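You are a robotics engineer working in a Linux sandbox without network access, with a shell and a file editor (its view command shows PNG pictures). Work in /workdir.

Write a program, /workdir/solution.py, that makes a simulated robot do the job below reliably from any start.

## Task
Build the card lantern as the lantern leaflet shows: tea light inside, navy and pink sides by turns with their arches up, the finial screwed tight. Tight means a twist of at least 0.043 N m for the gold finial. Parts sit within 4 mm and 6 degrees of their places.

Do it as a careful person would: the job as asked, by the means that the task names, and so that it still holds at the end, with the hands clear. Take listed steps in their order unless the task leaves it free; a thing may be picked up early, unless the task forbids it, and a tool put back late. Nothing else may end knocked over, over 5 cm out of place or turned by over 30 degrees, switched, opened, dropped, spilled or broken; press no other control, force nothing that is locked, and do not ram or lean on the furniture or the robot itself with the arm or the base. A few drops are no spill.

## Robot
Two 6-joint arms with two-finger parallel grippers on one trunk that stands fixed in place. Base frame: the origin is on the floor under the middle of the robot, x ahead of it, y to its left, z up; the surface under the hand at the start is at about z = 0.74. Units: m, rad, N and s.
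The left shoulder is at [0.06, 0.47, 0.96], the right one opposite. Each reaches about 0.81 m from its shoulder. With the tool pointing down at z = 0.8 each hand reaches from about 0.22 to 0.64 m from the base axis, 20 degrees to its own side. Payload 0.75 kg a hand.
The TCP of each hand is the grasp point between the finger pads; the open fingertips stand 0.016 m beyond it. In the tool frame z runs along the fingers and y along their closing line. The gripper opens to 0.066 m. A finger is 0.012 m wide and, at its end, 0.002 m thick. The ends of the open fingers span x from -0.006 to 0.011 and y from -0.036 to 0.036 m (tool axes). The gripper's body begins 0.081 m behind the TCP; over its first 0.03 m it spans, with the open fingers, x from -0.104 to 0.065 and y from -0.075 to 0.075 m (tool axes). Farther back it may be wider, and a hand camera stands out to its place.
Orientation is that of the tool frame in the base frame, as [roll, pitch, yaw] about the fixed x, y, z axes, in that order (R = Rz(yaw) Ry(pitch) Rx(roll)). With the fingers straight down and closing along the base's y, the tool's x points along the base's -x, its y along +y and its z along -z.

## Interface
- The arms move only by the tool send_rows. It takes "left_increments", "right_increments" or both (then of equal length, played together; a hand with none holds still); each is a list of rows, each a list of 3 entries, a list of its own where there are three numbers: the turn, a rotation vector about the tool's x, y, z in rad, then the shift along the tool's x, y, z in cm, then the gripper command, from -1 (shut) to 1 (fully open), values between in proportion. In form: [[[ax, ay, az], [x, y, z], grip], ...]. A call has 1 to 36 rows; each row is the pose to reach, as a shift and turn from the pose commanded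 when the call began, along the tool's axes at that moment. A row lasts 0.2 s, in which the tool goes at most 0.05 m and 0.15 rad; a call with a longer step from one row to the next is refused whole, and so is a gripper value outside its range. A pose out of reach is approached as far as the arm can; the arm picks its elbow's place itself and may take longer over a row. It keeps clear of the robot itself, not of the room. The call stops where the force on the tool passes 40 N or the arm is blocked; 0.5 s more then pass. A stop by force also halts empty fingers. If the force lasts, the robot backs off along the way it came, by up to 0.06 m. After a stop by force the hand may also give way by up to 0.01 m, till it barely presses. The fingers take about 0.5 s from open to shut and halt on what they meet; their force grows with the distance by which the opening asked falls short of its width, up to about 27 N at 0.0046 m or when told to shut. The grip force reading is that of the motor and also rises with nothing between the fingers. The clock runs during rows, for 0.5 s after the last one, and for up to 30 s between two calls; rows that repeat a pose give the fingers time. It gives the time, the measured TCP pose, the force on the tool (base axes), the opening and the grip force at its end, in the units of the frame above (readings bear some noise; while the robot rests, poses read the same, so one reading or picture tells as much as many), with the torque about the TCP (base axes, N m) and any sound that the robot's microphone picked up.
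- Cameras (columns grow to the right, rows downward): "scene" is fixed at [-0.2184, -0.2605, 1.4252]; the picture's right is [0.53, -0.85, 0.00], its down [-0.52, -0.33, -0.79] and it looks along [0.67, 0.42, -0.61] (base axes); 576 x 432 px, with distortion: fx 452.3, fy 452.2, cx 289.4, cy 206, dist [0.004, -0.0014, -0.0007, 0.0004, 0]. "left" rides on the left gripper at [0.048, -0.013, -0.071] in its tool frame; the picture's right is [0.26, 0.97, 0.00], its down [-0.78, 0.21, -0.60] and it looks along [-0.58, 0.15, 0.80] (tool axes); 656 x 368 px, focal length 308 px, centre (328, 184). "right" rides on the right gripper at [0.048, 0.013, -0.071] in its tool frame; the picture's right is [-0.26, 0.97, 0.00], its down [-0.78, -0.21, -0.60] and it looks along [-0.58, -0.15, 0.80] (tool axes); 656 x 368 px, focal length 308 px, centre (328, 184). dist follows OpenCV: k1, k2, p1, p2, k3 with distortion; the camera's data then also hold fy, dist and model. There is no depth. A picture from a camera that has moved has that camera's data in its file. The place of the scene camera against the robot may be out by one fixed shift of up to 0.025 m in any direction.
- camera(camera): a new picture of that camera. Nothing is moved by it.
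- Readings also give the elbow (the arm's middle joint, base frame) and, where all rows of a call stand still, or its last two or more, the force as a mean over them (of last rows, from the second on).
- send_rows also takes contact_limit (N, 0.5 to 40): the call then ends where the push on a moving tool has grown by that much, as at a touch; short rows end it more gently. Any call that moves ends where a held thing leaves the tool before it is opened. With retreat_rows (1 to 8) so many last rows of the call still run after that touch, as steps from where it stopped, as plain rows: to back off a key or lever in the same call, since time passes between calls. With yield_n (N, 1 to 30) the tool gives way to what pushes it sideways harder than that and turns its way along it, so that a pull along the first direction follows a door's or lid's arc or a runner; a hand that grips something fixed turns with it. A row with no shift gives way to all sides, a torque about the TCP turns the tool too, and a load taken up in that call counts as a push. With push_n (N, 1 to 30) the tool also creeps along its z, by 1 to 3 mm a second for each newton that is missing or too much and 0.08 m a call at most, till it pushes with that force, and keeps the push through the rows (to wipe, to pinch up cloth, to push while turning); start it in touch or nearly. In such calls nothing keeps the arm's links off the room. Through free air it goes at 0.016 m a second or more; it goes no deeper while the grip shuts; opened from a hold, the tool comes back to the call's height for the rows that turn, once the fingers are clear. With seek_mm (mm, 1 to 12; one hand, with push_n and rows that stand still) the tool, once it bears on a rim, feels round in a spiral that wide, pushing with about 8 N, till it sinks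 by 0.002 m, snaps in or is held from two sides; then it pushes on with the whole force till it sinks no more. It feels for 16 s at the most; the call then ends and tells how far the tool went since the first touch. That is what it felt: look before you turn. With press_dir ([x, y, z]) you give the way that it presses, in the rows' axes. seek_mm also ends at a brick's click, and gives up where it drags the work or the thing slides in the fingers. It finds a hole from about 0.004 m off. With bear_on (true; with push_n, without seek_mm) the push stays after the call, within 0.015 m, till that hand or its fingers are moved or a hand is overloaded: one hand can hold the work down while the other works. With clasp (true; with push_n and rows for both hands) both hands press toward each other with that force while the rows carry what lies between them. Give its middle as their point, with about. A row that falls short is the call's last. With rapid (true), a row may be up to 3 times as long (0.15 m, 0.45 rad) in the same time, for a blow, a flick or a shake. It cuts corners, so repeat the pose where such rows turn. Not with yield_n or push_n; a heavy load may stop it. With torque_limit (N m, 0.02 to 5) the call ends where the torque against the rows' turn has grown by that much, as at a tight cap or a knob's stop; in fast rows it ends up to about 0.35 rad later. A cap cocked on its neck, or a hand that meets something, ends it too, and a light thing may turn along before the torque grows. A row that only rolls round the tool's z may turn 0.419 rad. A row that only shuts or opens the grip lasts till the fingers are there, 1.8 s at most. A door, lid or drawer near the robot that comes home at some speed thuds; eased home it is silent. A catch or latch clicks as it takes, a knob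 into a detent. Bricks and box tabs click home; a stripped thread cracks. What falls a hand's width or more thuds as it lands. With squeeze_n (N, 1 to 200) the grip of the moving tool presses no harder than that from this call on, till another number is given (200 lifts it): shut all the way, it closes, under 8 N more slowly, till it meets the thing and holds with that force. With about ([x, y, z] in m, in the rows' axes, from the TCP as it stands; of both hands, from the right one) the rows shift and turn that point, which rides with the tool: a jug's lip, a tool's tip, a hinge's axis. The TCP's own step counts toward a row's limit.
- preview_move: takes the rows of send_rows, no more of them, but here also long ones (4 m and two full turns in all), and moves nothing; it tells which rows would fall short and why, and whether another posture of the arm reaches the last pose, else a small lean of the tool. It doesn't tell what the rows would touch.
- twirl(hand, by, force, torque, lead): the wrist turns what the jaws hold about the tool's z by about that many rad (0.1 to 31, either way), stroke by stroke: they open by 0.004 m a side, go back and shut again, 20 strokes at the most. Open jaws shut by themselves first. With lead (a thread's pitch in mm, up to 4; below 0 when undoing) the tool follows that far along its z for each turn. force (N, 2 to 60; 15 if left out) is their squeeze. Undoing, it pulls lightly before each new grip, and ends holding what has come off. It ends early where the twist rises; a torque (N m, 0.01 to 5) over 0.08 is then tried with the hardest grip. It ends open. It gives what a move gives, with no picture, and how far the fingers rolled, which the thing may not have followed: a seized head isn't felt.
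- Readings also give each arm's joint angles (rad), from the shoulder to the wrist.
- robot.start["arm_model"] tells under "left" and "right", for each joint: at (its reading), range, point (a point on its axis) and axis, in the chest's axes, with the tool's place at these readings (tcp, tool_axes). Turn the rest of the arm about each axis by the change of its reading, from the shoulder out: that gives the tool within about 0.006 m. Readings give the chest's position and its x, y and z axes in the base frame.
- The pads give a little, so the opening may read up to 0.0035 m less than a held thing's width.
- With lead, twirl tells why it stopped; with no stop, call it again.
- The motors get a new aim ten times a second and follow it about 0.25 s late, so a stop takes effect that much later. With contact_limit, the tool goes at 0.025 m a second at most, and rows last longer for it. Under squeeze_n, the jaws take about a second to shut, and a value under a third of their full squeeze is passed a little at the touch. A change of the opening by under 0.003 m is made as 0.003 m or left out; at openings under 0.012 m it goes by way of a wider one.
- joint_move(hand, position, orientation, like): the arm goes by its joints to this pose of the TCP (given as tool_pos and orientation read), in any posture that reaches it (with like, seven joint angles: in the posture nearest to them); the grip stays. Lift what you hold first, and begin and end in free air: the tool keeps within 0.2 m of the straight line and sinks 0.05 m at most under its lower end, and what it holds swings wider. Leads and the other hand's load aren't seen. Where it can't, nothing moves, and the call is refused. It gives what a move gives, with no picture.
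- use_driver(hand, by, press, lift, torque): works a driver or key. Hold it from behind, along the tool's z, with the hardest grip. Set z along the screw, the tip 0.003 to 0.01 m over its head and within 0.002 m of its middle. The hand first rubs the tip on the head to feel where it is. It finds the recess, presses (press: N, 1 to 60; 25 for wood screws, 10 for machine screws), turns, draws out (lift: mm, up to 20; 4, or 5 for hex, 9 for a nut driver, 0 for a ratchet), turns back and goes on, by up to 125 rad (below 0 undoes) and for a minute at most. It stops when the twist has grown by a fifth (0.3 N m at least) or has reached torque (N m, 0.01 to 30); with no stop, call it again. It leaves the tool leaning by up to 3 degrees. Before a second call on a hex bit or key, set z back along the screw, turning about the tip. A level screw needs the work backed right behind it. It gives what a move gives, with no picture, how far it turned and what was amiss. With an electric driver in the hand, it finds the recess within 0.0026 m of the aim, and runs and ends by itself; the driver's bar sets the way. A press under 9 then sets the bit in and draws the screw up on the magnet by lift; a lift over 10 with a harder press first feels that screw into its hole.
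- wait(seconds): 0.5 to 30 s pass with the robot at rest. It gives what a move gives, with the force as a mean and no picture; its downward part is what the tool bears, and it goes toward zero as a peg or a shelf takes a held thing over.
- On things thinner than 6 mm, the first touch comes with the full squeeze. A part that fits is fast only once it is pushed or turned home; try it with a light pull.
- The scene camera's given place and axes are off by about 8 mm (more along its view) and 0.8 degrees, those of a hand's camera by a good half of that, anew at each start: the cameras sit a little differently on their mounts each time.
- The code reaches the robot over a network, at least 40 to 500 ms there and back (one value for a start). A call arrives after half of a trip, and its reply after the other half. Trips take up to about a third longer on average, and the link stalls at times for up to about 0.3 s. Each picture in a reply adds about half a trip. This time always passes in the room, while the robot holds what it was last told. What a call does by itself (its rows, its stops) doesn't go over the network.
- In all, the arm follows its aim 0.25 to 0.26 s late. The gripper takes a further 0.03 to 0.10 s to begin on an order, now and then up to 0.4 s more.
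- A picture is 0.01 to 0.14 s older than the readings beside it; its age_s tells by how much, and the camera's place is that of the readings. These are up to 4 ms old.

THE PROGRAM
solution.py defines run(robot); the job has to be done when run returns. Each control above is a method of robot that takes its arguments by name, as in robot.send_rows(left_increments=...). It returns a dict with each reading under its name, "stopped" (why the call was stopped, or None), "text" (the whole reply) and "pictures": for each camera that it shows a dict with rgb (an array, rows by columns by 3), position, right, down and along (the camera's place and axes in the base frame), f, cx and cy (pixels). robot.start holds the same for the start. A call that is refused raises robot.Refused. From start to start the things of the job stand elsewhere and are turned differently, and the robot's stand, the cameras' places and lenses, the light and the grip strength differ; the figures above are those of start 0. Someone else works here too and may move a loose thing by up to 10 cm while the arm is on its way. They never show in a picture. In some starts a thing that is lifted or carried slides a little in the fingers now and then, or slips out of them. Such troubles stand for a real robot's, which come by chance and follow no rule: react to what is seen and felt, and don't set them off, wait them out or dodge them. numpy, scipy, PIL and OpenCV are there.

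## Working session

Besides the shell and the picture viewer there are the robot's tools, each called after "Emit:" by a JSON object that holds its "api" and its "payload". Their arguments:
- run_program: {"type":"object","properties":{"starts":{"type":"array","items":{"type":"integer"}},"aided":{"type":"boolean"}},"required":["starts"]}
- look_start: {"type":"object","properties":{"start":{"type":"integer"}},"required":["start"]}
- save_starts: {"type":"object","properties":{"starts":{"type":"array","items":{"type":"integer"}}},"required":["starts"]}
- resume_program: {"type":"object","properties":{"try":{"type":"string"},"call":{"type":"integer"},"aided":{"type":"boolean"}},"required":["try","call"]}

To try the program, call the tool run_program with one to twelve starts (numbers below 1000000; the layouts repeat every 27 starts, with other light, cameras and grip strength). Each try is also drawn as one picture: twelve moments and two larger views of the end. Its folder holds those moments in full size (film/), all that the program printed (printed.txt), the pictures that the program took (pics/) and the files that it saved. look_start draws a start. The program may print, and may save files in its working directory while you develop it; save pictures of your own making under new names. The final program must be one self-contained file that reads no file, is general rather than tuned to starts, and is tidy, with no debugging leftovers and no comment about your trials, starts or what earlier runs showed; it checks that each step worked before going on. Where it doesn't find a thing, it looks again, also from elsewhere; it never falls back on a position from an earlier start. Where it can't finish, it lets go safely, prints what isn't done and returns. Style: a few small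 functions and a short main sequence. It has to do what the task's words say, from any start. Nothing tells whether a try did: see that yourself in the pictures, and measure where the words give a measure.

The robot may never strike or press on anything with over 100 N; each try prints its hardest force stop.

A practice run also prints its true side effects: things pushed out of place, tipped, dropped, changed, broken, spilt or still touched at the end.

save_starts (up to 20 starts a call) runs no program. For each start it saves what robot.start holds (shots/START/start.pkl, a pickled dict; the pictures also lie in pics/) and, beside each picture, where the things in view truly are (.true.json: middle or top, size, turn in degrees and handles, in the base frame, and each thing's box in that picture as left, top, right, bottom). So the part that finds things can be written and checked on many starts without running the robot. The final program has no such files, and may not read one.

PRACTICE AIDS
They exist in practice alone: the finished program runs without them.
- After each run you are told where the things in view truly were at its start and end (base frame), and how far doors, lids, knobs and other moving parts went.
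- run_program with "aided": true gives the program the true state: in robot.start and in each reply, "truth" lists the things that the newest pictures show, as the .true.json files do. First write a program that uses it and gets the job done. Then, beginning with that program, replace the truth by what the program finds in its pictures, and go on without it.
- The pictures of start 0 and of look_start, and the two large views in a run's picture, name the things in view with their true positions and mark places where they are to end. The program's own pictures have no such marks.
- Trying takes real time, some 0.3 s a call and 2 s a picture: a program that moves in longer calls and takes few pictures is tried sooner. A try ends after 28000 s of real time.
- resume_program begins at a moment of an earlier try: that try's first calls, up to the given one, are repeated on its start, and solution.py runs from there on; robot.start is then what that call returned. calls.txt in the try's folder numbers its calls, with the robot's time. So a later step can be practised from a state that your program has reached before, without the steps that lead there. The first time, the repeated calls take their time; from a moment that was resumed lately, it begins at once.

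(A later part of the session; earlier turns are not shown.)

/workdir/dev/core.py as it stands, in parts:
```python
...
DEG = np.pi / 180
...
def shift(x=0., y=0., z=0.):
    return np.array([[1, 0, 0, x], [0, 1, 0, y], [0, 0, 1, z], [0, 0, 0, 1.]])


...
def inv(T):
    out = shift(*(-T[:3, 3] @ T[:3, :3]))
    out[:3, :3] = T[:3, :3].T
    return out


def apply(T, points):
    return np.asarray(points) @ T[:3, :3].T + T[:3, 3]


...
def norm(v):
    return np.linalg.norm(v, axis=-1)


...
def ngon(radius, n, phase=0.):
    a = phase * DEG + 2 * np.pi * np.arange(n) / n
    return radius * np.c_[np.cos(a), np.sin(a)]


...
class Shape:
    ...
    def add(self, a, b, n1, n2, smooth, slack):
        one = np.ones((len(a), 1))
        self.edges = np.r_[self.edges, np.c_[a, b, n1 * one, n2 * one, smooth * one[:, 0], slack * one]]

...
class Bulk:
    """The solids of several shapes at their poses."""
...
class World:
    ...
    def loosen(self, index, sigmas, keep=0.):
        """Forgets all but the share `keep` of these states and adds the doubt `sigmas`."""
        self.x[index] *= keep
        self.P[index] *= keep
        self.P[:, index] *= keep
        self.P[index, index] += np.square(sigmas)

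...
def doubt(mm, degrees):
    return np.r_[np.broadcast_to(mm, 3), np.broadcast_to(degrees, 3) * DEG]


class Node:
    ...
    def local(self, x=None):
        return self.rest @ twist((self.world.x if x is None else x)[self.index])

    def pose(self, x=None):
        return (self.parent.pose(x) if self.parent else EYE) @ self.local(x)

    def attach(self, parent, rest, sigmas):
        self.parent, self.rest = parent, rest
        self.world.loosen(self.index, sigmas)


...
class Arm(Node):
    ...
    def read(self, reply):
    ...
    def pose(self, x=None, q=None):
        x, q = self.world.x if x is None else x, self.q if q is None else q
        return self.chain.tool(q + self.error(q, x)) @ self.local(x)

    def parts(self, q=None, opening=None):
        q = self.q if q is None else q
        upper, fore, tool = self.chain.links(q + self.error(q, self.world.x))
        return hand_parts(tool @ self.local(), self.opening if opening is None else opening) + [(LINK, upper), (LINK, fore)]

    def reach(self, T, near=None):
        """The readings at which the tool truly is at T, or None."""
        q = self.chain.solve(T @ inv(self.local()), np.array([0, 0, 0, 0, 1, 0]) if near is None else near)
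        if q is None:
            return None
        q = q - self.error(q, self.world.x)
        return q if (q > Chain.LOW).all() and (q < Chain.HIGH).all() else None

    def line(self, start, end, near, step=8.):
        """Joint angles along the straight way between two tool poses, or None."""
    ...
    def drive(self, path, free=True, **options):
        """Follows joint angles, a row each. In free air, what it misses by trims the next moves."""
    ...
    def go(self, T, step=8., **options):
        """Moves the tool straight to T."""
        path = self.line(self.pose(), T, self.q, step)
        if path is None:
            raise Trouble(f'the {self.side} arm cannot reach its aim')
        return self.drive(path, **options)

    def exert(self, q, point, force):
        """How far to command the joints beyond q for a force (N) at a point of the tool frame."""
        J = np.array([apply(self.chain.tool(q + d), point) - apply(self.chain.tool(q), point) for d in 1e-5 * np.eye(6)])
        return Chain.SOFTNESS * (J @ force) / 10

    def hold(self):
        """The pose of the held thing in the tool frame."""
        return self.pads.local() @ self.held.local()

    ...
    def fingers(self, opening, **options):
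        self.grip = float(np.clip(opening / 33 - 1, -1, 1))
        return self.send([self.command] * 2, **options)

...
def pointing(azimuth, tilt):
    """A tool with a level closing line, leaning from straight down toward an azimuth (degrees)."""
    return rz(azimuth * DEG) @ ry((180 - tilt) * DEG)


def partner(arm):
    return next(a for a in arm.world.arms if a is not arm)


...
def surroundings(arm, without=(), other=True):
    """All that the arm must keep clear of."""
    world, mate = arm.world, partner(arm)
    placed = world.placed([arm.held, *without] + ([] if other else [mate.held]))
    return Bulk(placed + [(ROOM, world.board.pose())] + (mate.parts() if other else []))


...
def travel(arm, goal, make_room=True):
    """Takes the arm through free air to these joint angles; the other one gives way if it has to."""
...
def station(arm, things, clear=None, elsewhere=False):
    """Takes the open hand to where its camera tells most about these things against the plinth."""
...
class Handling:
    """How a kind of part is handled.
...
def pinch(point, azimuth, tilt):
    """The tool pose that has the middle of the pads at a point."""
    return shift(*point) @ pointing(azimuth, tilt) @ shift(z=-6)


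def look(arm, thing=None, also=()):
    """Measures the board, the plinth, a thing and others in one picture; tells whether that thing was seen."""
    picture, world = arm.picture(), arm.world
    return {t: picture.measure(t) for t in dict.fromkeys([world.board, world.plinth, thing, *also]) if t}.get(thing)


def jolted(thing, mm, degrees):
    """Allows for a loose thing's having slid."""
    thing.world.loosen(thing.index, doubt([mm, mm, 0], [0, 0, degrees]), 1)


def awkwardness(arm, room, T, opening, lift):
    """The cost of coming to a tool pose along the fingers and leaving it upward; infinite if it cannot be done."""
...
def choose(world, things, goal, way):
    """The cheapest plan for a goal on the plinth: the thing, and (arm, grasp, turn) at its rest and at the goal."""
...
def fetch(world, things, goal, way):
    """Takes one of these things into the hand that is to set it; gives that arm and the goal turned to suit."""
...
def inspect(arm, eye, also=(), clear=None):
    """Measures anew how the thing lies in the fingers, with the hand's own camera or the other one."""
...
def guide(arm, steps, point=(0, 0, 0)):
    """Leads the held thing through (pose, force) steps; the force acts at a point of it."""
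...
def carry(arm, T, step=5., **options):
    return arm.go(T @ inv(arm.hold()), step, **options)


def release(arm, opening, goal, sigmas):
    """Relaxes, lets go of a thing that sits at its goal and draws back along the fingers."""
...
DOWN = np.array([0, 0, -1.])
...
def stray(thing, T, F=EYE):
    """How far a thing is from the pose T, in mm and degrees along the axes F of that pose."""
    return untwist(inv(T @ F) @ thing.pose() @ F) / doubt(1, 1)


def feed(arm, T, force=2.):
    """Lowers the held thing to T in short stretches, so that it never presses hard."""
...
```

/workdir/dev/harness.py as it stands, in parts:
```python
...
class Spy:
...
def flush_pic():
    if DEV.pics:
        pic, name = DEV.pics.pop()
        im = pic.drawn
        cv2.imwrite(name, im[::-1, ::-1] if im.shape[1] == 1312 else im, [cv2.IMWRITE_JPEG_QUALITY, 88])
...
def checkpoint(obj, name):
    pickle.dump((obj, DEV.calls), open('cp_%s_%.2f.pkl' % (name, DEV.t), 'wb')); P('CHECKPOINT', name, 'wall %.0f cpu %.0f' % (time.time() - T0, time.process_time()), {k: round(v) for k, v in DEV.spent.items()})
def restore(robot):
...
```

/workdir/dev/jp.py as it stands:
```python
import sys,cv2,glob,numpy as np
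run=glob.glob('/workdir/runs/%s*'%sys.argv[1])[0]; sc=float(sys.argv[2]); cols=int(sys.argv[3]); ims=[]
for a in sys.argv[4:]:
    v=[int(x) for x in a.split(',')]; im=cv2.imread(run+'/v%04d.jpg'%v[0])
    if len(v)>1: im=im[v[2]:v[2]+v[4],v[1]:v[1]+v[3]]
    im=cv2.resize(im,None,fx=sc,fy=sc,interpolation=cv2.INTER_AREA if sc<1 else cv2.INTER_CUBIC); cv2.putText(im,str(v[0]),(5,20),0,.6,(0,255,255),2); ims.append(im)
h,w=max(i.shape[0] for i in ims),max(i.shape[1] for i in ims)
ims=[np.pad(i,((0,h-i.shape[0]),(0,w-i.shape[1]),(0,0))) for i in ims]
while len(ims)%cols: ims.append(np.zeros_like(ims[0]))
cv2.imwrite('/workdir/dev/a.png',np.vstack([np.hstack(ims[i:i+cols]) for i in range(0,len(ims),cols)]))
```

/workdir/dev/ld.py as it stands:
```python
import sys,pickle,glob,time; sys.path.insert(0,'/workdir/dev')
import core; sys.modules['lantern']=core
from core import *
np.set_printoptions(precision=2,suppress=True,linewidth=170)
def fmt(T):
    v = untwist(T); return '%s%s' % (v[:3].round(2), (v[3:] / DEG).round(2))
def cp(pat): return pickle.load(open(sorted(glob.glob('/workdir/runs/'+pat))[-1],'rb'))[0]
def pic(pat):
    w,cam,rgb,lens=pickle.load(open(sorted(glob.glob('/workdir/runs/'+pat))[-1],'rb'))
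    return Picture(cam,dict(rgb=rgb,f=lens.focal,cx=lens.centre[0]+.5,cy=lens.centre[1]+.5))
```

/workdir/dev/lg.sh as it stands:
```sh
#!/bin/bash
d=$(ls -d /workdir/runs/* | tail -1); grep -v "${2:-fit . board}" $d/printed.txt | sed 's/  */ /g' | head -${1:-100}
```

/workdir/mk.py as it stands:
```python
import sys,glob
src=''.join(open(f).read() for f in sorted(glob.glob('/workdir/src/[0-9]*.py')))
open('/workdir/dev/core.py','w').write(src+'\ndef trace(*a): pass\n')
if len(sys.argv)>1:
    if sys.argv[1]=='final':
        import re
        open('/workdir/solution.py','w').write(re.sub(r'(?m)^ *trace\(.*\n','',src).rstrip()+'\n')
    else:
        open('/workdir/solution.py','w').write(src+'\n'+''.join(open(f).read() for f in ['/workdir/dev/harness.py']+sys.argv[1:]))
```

View /workdir/dev/a.png

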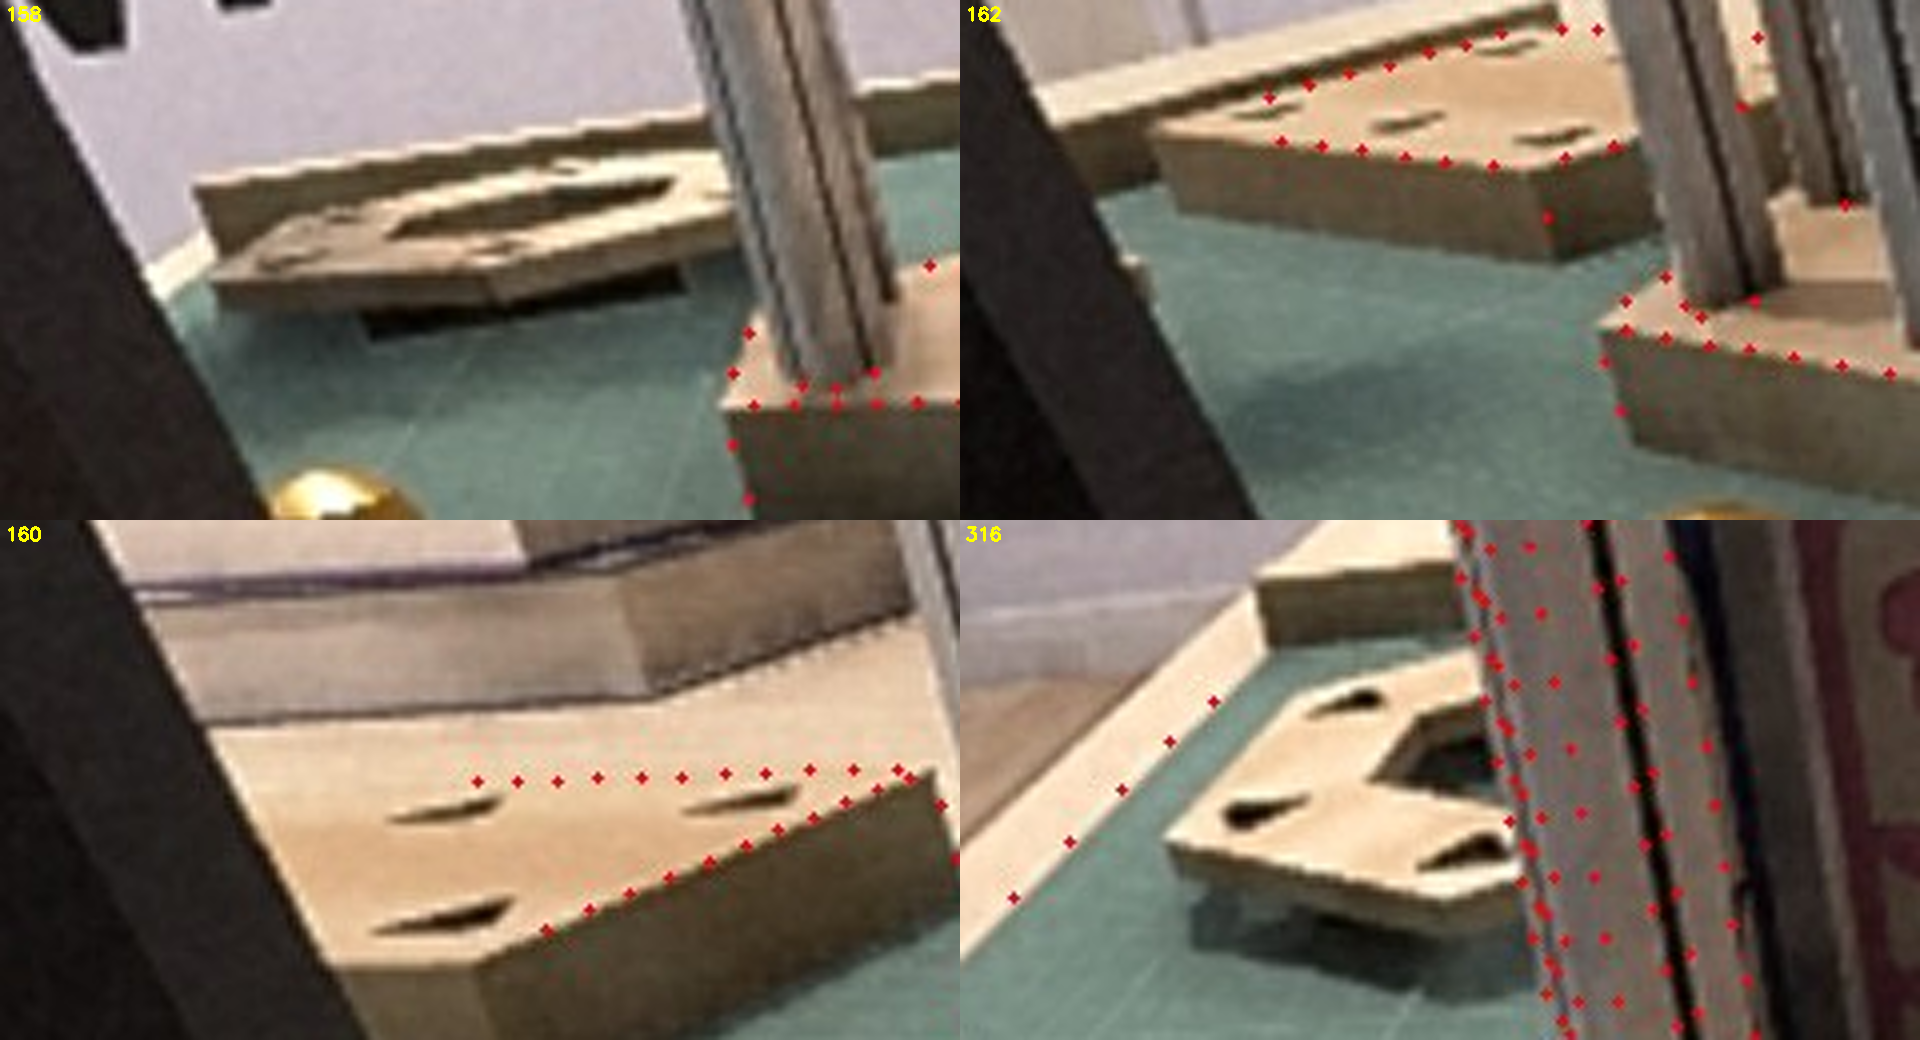

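```bash
cd /workdir && cat > dev/e6.py <<'EOF'
def deep(point,az,tilt):
    "tool pose whose lowest fingertip corner is at the point's height"
    return pinch(np.add(point,[0,0,10*np.cos(tilt*DEG)+5.5*np.sin(tilt*DEG)]),az,tilt)
BY_THE_WALL=Handling([(deep((44.15,-4*np.sin(az*DEG),-2.5),az,t),0.01*t) for az in(90,270) for t in(20,30,40,50,58,66)],6,29.5,42,30,(0,30))
BY_THE_BOSS=Handling([(deep((0,-3,39.5),90,t),0.01*t) for t in(20,30,40,50,60,70)],6,25.8,42,30,(0,30))
def press_home(w,card):
    seat=w.plinth.pose()@card.rest
    plans=[(awkwardness(arm,surroundings(arm,[card],False),T,0,35),arm,T) for arm in w.arms for az in(-30,0,30,150,180,210) for t in(45,55,65)
        for T in[seat@shift(z=100)@pointing(az,t)@shift(-7.5,0,-8)]]
    c,arm,T=min(plans,key=lambda p:p[0]); P('press',c,arm.side,fmt(T))
    arm.fingers(0); h=stray(card,seat)[2]
    travel(arm,arm.reach(shift(z=h+15)@T))
    qs=arm.line(arm.pose(),T,arm.q,2)
    arm.drive([q+arm.exert(q,[7.5,0,8],2*DOWN*(k==len(qs)-1)) for k,q in enumerate(qs)]+[qs[-1]+arm.exert(qs[-1],[7.5,0,8],2*DOWN)],False)
    P('pressed',(arm.pose()-T)[:3,3])
    arm.go(shift(z=30)@arm.pose(),6,free=False)
    card.attach(w.plinth,card.rest,doubt([.3,.5,6],1))
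    return partner(arm)
def tops(w):
    return np.array([apply(inv(w.plinth.pose())@p.pose(),[0,0,121])[:2]-p.rest[:2,3] for p in w.posts])
def shaken(w,d=.8):
    for p in w.posts: w.loosen(p.index,doubt([.1,.1,0],[d,d,.5]),1)
    jolted(w.plinth,.5,.3)
def set_ring(arm,goal):
    w,ring,eye=arm.world,arm.held,partner(arm)
    T=lambda:w.plinth.pose()@goal
    travel(arm,arm.reach(T()@shift(z=32)@inv(arm.hold())))
    shaken(w); inspect(arm,arm,w.posts); P('own',stray(ring,T()),tops(w).ravel())
    clear=Bulk([part for h in(0,15,30) for part in arm.parts(arm.reach(T()@shift(z=h)@inv(arm.hold())))])
    inspect(arm,eye,w.posts,clear); P('eye',stray(ring,T()),tops(w).ravel())
    carry(arm,T()@shift(z=12),3)
    def watch(tag):
        shaken(w); w.loosen(arm.pads.index,doubt(.2,[.2,1,.2]),1); look(eye,ring,w.posts); P(tag,stray(ring,T()),tops(w).ravel(),fmt(arm.pads.local()),fmt(w.plinth.local()))
        return stray(ring,T())
    watch('hover'); checkpoint(w,'ringhover')
    carry(arm,T()@shift(z=9.5),1); P('near',stray(ring,T()))
    guide(arm,[(T()@shift(z=h),DOWN*(h<8)) for h in(8.5,7.5,6.5,5.5,4.5,4.5)])
    for r in(1.5,3,4.5,0):
        s=watch('touch')
        if s[2]<5 and norm(s[3:5])<1.5 or not r: break
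        guide(arm,[(T()@shift(*xy,5),DOWN) for xy in np.r_[ngon(r,12),ngon(r,12)[:1],[[0,0]]]])
    if s[2]<5:
        feed(arm,T(),1.5); watch('fed')
        release(arm,42,goal,doubt([1,1,2],[1,1,1])); shaken(w); look(eye,ring,w.posts); P('free',stray(ring,T()))
def set_roof(arm,goal):
    w,roof,eye=arm.world,arm.held,partner(arm)
    T=lambda:w.ring.pose()@inv(w.ring.rest)@goal
    travel(arm,arm.reach(T()@shift(z=32)@inv(arm.hold())))
    inspect(arm,arm,[w.ring]); P('own',stray(roof,T()))
    clear=Bulk([part for h in(0,15,30) for part in arm.parts(arm.reach(T()@shift(z=h)@inv(arm.hold())))])
    inspect(arm,eye,[w.ring],clear); P('eye',stray(roof,T()))
    carry(arm,T()@shift(z=13),3)
    def watch(tag):
        jolted(w.plinth,.5,.3); jolted(w.ring,1,.5); w.loosen(arm.pads.index,doubt(.2,[.2,1,.2]),1); look(eye,roof,[w.ring]); P(tag,stray(roof,T()),fmt(arm.pads.local()),fmt(w.plinth.local()))
        return stray(roof,T())
    watch('hover'); checkpoint(w,'roofhover')
    carry(arm,T()@shift(z=10.5),1); P('near',stray(roof,T()))
    guide(arm,[(T()@shift(z=h),DOWN*(h<8)) for h in(9.5,8.5,7.5,6.5,5.5,5.5)])
    for r in(1.5,3,4.5,0):
        s=watch('touch')
        if s[2]<6 and norm(s[3:5])<1.5 or not r: break
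        guide(arm,[(T()@shift(*xy,6),DOWN) for xy in np.r_[ngon(r,12),ngon(r,12)[:1],[[0,0]]]])
    if s[2]<6:
        feed(arm,T(),1.5); watch('fed')
        release(arm,42,goal,doubt([1,1,2],[1,1,1])); look(eye,roof,[w.ring]); P('free',stray(roof,T()))
def run(robot):
    robot=Spy(robot); w=restore(robot)
    try:
        L,R=w.arms; L.robot=R.robot=robot
        for c in w.cards:
            if stray(c,w.plinth.pose()@c.rest)[2]>3:
                eye=press_home(w,c); station(eye,[c]); shaken(w); look(eye,c,w.posts); P('card',stray(c,w.plinth.pose()@c.rest),tops(w).ravel()); checkpoint(w,'cards')
        if w.ring.parent is w.board:
            arm,goal=fetch(w,[w.ring],shift(z=118),BY_THE_WALL); look(arm,w.ring); set_ring(arm,goal)
            if arm.held: return
            checkpoint(w,'ring')
        if w.roof.parent is w.board:
            arm,goal=fetch(w,[w.roof],shift(z=116.5),BY_THE_BOSS); set_roof(arm,goal)
            if arm.held: return
            checkpoint(w,'roof')
    finally: flush_pic()
EOF
python mk.py dev/e0.py dev/e6.py && cd dev && cat > t9.py <<'EOF'
from ld import *
exec(open('e6.py').read())
def P(*a): print(*a)
core.trace=lambda k,*a: print(k,a[0][0],a[0][2][0].side,a[0][2][1][:3,3],a[0][2][1][2,2]) if k=='plan' else None
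w=cp('030*/cp_card_77*'); nm=lambda s:[t for t in w.things if t.name.startswith(s)]
choose(w,nm('ring'),shift(z=118),BY_THE_WALL)
nm('ring')[0].attach(w.plinth,shift(z=118),doubt(1,1))
choose(w,nm('roof'),shift(z=116.5),BY_THE_BOSS)
card=nm('card3')[0]; seat=w.plinth.pose()@card.rest
print([(round(float(awkwardness(arm,surroundings(arm,[card,nm('ring')[0]],False),T,0,35)),1),arm.side[0],az,t) for arm in w.arms for az in(-30,0,30,150,180,210) for t in(45,55,65)
        for T in[seat@shift(z=100)@pointing(az,t)@shift(-7.5,0,-8)]])
EOF
python t9.py
```

```text
plan 0.6048241265283847 left [44.15 -6.05 14.42] -0.9396926207859083
plan 0.7336769989648066 right [-0.   -6.   56.11] -0.8660254037844387
[(inf, 'l', -30, 45), (inf, 'l', -30, 55), (inf, 'l', -30, 65), (inf, 'l', 0, 45), (inf, 'l', 0, 55), (inf, 'l', 0, 65), (0.8, 'l', 30, 45), (inf, 'l', 30, 55), (inf, 'l', 30, 65), (inf, 'l', 150, 45), (inf, 'l', 150, 55), (inf, 'l', 150, 65), (inf, 'l', 180, 45), (inf, 'l', 180, 55), (inf, 'l', 180, 65), (inf, 'l', 210, 45), (inf, 'l', 210, 55), (inf, 'l', 210, 65), (inf, 'r', -30, 45), (inf, 'r', -30, 55), (inf, 'r', -30, 65), (inf, 'r', 0, 45), (inf, 'r', 0, 55), (inf, 'r', 0, 65), (inf, 'r', 30, 45), (inf, 'r', 30, 55), (inf, 'r', 30, 65), (1.0, 'r', 150, 45), (1.5, 'r', 150, 55), (1.2, 'r', 150, 65), (0.4, 'r', 180, 45), (1.0, 'r', 180, 55), (0.3, 'r', 180, 65), (0.8, 'r', 210, 45), (0.9, 'r', 210, 55), (0.8, 'r', 210, 65)]
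```

Emit:
{"api": "resume_program", "payload": {"try": "030_start0", "call": 334}}

```text
start 0: the program ran to its end; ended at 867 s after 37 calls; force stops 0; side effects: ln ring is still touched; picture: runs/031_start0/film.png
truly, at the start (base frame, m): grooved post middle [0.518, 0.171, 0.81], turned -60.0 degrees; grooved post middle [0.518, 0.223, 0.81], turned -60.0 degrees; grooved post middle [0.518, 0.275, 0.81], turned -60.0 degrees; grooved post middle [0.576, 0.171, 0.81], turned -60.0 degrees; grooved post middle [0.576, 0.223, 0.81], turned -60.0 degrees; grooved post middle [0.576, 0.275, 0.81], turned -60.0 degrees; navy star side middle [0.514, -0.12, 0.8], turned -90.0 degrees; pink flower side middle [0.514, -0.196, 0.8], turned -90.0 degrees; navy star side middle [0.514, -0.272, 0.8], turned -90.0 degrees; pink flower side middle [0.58, -0.12, 0.8], turned -90.0 degrees; navy star side middle [0.58, -0.196, 0.8], turned -90.0 degrees; pink flower side middle [0.58, -0.272, 0.8], turned -90.0 degrees; battery tea light middle [0.365, 0.052, 0.768], turned -90.0 degrees; crown ring middle [0.385, 0.215, 0.762], turned -90.0 degrees; lantern roof middle [0.347, -0.183, 0.78], turned 177.0 degrees; gold finial middle [0.394, -0.042, 0.761], turned 132.0 degrees
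truly, at the end (base frame, m): grooved post middle [0.553, -0.018, 0.815], turned -151.0 degrees; grooved post middle [0.458, -0.014, 0.815], turned -151.0 degrees; grooved post middle [0.507, -0.043, 0.815], turned -91.0 degrees; grooved post middle [0.507, 0.064, 0.815], turned -151.0 degrees; grooved post middle [0.458, 0.036, 0.814], turned 29.0 degrees; grooved post middle [0.552, 0.037, 0.815], turned -91.0 degrees; navy star side middle [0.53, -0.031, 0.818], turned -150.0 degrees; pink flower side middle [0.483, 0.05, 0.818], turned -151.0 degrees; navy star side middle [0.458, 0.011, 0.818], turned -92.0 degrees; pink flower side middle [0.485, -0.032, 0.822], turned -29.0 degrees; navy star side middle [0.529, 0.049, 0.818], turned -31.0 degrees; pink flower side middle [0.552, 0.009, 0.818], turned -90.0 degrees; crown ring middle [0.508, 0.01, 0.879], turned 149.0 degrees; lantern roof middle [0.345, -0.183, 0.78], turned 176.0 degrees; gold finial middle [0.392, -0.043, 0.761], turned 132.0 degrees; lantern plinth middle [0.505, 0.01, 0.759], turned -91.0 degrees
-0.13]
[365 855s]   fit r board 0.49 m0 [-0.02 -0.   -0.  ][-0.  0.  0.]
[365 855s]   fit r plinth 0.81 m1 [ 0.11 -0.05 -0.05][ 0.   -0.03 -0.03]
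[365 855s]   fit r ring 0.87 m2 [ 0.22 -0.24  0.25][-0.08  0.01  0.04]
[365 855s]   fit r post0 0.65 m1 [-0.01  0.02 -0.01][-0.03 -0.5  -0.23]
[365 855s]   fit r post1 0.91 m1 [-0.03  0.04  0.01][ 0.85 -0.3  -0.23]
[365 855s]   fit r post2 0.80 m1 [0.03 0.02 0.02][ 0.38 -0.55 -0.03]
[365 855s] touch [-0.4   1.05  7.11  0.19  0.07  0.08] [ 5.25 -3.13 -5.26  1.56  7.11 -3.85 -0.31  0.18 -5.11  2.32  3.04  0.75] [ 0.65 -0.17 -0.63][-0.18  0.42  0.17] [3.87 0.99 0.04][-0.   -0.   -1.08]
[367 859s]   fit r board 0.42 m0 [-0.03 -0.    0.  ][0. 0. 0.]
[367 859s]   fit r plinth 0.79 m1 [-0.2   0.22 -0.04][-0.01 -0.01  0.11]
[367 859s]   fit r ring 0.87 m0 [ 0.   -0.15 -0.13][ 0.   -0.    0.05]
[367 859s]   fit r post0 0.64 m1 [-0.07 -0.02 -0.01][-0.39 -0.44 -0.41]
[367 859s]   fit r post1 0.92 m0 [ 0.01 -0.02 -0.  ][-0.1   0.11 -0.14]
[367 859s]   fit r post2 0.80 m0 [ 0.04 -0.01  0.01][-0.07  0.38  0.37]
[367 859s] touch [-1.85  0.02  7.37  0.19  0.23  0.32] [ 4.47 -4.11 -5.43  1.8   6.35 -3.51 -0.29  0.23 -5.1   2.37  3.06  0.75] [ 0.75 -0.18 -0.59][-0.19  0.43  0.12] [3.68 1.21 0.04][-0.   -0.   -0.98]
[369 863s]   fit r board 0.43 m0 [-0.03 -0.    0.  ][0. 0. 0.]
[369 863s]   fit r plinth 0.80 m1 [-0.04 -0.06 -0.07][0.01 0.   0.02]
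[369 863s]   fit r ring 0.87 m0 [-0.05  0.14 -0.08][ 0.05 -0.02  0.02]
[369 863s]   fit r post0 0.66 m1 [-0.08 -0.05  0.  ][ 0.18  0.5  -0.37]
[369 863s]   fit r post1 0.92 m0 [-0.   -0.03 -0.  ][-0.12  0.04  0.26]
[369 863s]   fit r post2 0.80 m0 [ 0.02  0.   -0.01][-0.13  0.15  0.3 ]
[369 863s] touch [-1.66  0.43  7.27  0.24  0.04 -0.02] [ 4.99 -2.95 -5.66  1.87  5.96 -3.41 -0.29  0.18 -5.09  2.36  3.05  0.74] [ 0.65 -0.13 -0.52][-0.18  0.37  0.09] [3.65 1.16 0.04][-0.   -0.   -0.96]
[371 866s]   fit r board 0.35 m0 [-0.03 -0.    0.  ][0. 0. 0.]
[371 866s]   fit r plinth 0.81 m1 [0.07 0.37 0.03][ 0.01 -0.01 -0.04]
[371 866s]   fit r ring 0.89 m2 [ 0.05 -0.04  0.36][-0.08  0.16  0.02]
[371 866s]   fit r post0 0.66 m0 [-0.   -0.03 -0.01][-0.15 -0.19 -0.27]
[371 866s]   fit r post1 0.92 m1 [-0.04  0.03  0.06][-0.29 -0.11  0.03]
[371 866s]   fit r post2 0.81 m0 [0.03 0.02 0.  ][-0.16  0.03  0.25]
[371 866s] touch [-3.07 -0.46  7.62  0.23  0.27  0.35] [ 4.62 -3.5  -6.3   1.65  5.68 -3.73 -0.3   0.15 -5.09  2.34  3.05  0.72] [ 0.59 -0.21 -0.67][-0.34  0.44  0.13] [3.73 1.44 0.04][-0. -0. -1.]
```

```bash
cd /workdir; dev/lg.sh 200 "  fit"; dev/lg.sh 400 zzz | grep "fit . r"
```

```text
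[334 772s] restored /workdir/runs/030_start0/cp_card_772.20.pkl 0.015
[334 772s] press 0.28031150836340063 right [479.25 -32.42 878.55][-58.77 103.14 37.32]
[338 793s] pressed [-0.52 1.65 2.62]
[340 796s] station left [-1.29 0.75 1.48 1.11 0.86 -1.92] 0.886427331638285
[342 807s] card [-0.12 0.69 1.36 -2.39 1.38 2.19] [ 3.44 -6.44 -5.37 2. 5.63 -4.51 -0.04 0.79 -4.34 2.78 0.32 -0.25]
[342 807s] CHECKPOINT cards wall 397 cpu 6 {'send_rows': 40, 'camera': 1}
[342 807s] PLAN 0.6 ring left [44. -6. 14.] az 30 tilt 20 -> left [44. -6. 14.] az -90 tilt 20
[351 822s] grab ring 28.6
[357 842s] own [ 1.8 0.1 31.13 0.18 -0.09 0.05] [ 5.2 -3.48 -6.9 2.13 5.6 -4.55 -0.03 0.79 -4.49 2.7 0.31 -0.24]
[358 843s] station right [ 0.49 0.59 1.47 0.73 0.89 -1.44] 14.40689199742868
[360 850s] eye [ 1.42 0.45 30.75 0.16 -0.08 -0.02] [ 5.09 -2.85 -6.91 2.37 5.83 -3.89 -0.4 0.12 -5.16 2.13 2.97 0.82]
[362 852s] hover [ 0.92 0.24 9.21 -0.31 0. -0.38] [ 5.32 -2.02 -7.04 2.04 5.68 -4.02 -0.34 0.18 -5.13 2.23 3.02 0.81] [ 0.59 -0.03 -0.42][-0.16 0.35 0.21] [3.77 1.1 0.04][-0. -0. -1.04]
[362 852s] CHECKPOINT ringhover wall 470 cpu 12 {'send_rows': 102, 'camera': 4}
[363 853s] near [ 1.27 1.46 7.79 0.1 -0.14 -0.13]
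[365 855s] touch [-0.4 1.05 7.11 0.19 0.07 0.08] [ 5.25 -3.13 -5.26 1.56 7.11 -3.85 -0.31 0.18 -5.11 2.32 3.04 0.75] [ 0.65 -0.17 -0.63][-0.18 0.42 0.17] [3.87 0.99 0.04][-0. -0. -1.08]
[367 859s] touch [-1.85 0.02 7.37 0.19 0.23 0.32] [ 4.47 -4.11 -5.43 1.8 6.35 -3.51 -0.29 0.23 -5.1 2.37 3.06 0.75] [ 0.75 -0.18 -0.59][-0.19 0.43 0.12] [3.68 1.21 0.04][-0. -0. -0.98]
[369 863s] touch [-1.66 0.43 7.27 0.24 0.04 -0.02] [ 4.99 -2.95 -5.66 1.87 5.96 -3.41 -0.29 0.18 -5.09 2.36 3.05 0.74] [ 0.65 -0.13 -0.52][-0.18 0.37 0.09] [3.65 1.16 0.04][-0. -0. -0.96]
[371 866s] touch [-3.07 -0.46 7.62 0.23 0.27 0.35] [ 4.62 -3.5 -6.3 1.65 5.68 -3.73 -0.3 0.15 -5.09 2.34 3.05 0.72] [ 0.59 -0.21 -0.67][-0.34 0.44 0.13] [3.73 1.44 0.04][-0. -0. -1.]
[345 814s] fit l ring 0.90 m1 [-0.35 0.61 -0.16][-0.01 -0. -0.15]
[353 824s] fit l ring 0.89 m0 [-0.11 -0.26 0.48][-0.18 0.28 -0.28]
[357 842s] fit l ring 0.86 m0 [-0. -0.12 -0.02][-0.05 -0.01 0.08]
[360 850s] fit r ring 0.98 m0 [-0.14 -0.34 -0.07][ 0.04 -0.12 -0.08]
[362 852s] fit r ring 0.88 m1 [ 0.19 -0.14 -0.22][-0.07 0.07 0.08]
[365 855s] fit r ring 0.87 m2 [ 0.22 -0.24 0.25][-0.08 0.01 0.04]
[367 859s] fit r ring 0.87 m0 [ 0. -0.15 -0.13][ 0. -0. 0.05]
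[369 863s] fit r ring 0.87 m0 [-0.05 0.14 -0.08][ 0.05 -0.02 0.02]
[371 866s] fit r ring 0.89 m2 [ 0.05 -0.04 0.36][-0.08 0.16 0.02]
```

```bash
cd /workdir && python dev/jp.py 031 0.7 2 342 353 357 360 362 371
```

```text
(no output)
```

View /workdir/dev/a.png

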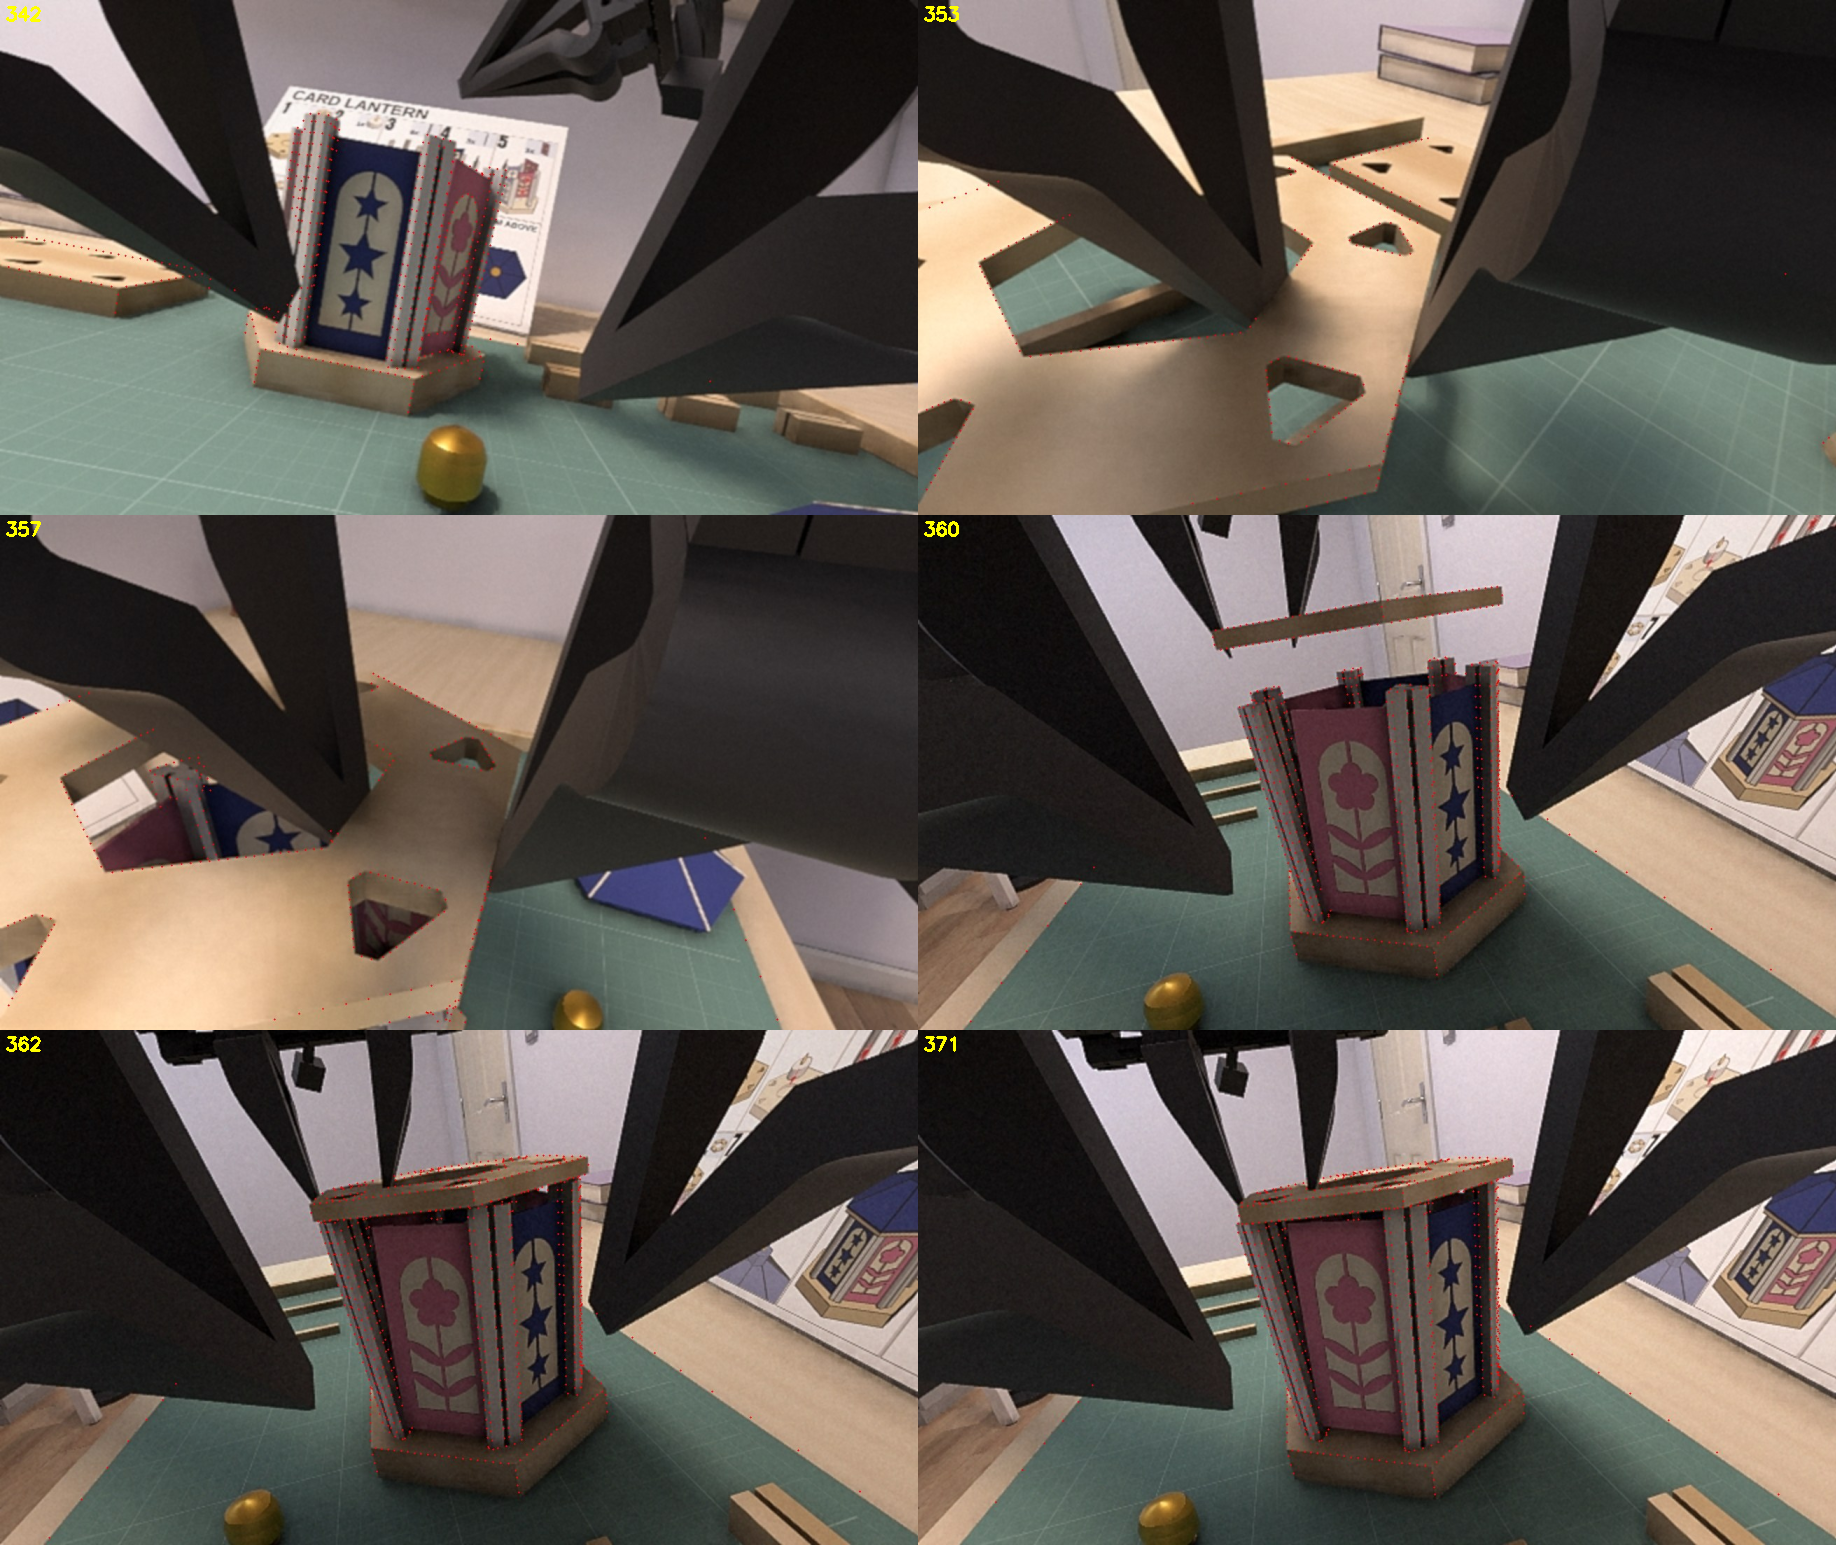

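```bash
cd /workdir && dev/lg.sh 400 zzz | grep "fit . \(board\|plinth\)" | head -12; grep -n "" runs/031_start0/calls.txt | sed -n 333,346p; ls runs/031_start0/film
```

```text
[342 807s] fit l board 0.61 m1 [ 0.2 -0.94 -0.1 ][-0.01 0.02 -0.15]
[342 807s] fit l plinth 0.84 m1 [ 0.85 -0.34 0.08][-0.03 0. -0.56]
[345 814s] fit l board 0.93 m2 [ 0.32 -0.21 0.32][ 0.06 -0.08 -0.09]
[345 814s] fit l plinth 0.99 m8 [ 0.38 1.08 -1.03][ 0.13 0.01 -0.01]
[353 824s] fit l board 0.89 m0 [ 0.02 -0.22 -0.09][-0.01 0.01 -0.02]
[360 850s] fit r board 0.44 m0 [-0.03 -0. -0.01][-0. 0. 0.]
[360 850s] fit r plinth 0.82 m2 [-0.07 -1.02 -0.09][-0.02 0.01 -0.12]
[362 852s] fit r board 0.52 m0 [-0.03 -0. 0. ][0. 0. 0.]
[362 852s] fit r plinth 0.82 m1 [-0.29 0.37 -0.02][ 0. -0.02 0.11]
[365 855s] fit r board 0.49 m0 [-0.02 -0. -0. ][-0. 0. 0.]
[365 855s] fit r plinth 0.81 m1 [ 0.11 -0.05 -0.05][ 0. -0.03 -0.03]
[367 859s] fit r board 0.42 m0 [-0.03 -0. 0. ][0. 0. 0.]
333:333 772.1 s send_rows
334:334 772.2 s camera
335:335 773.8 s send_rows
336:336 779.8 s send_rows
337:337 788.9 s send_rows
338:338 793.1 s send_rows
339:339 794.9 s send_rows
340:340 796.2 s send_rows
341:341 806.6 s send_rows
342:342 806.7 s camera
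343:343 809.3 s send_rows
344:344 814.0 s send_rows
345:345 814.1 s camera
346:346 816.8 s send_rows
00_573s.png
01_606s.png
02_606s.png
03_640s.png
04_675s.png
05_712s.png
06_712s.png
07_751s.png
08_793s.png
09_840s.png
10_840s.png
11_867s.png
```

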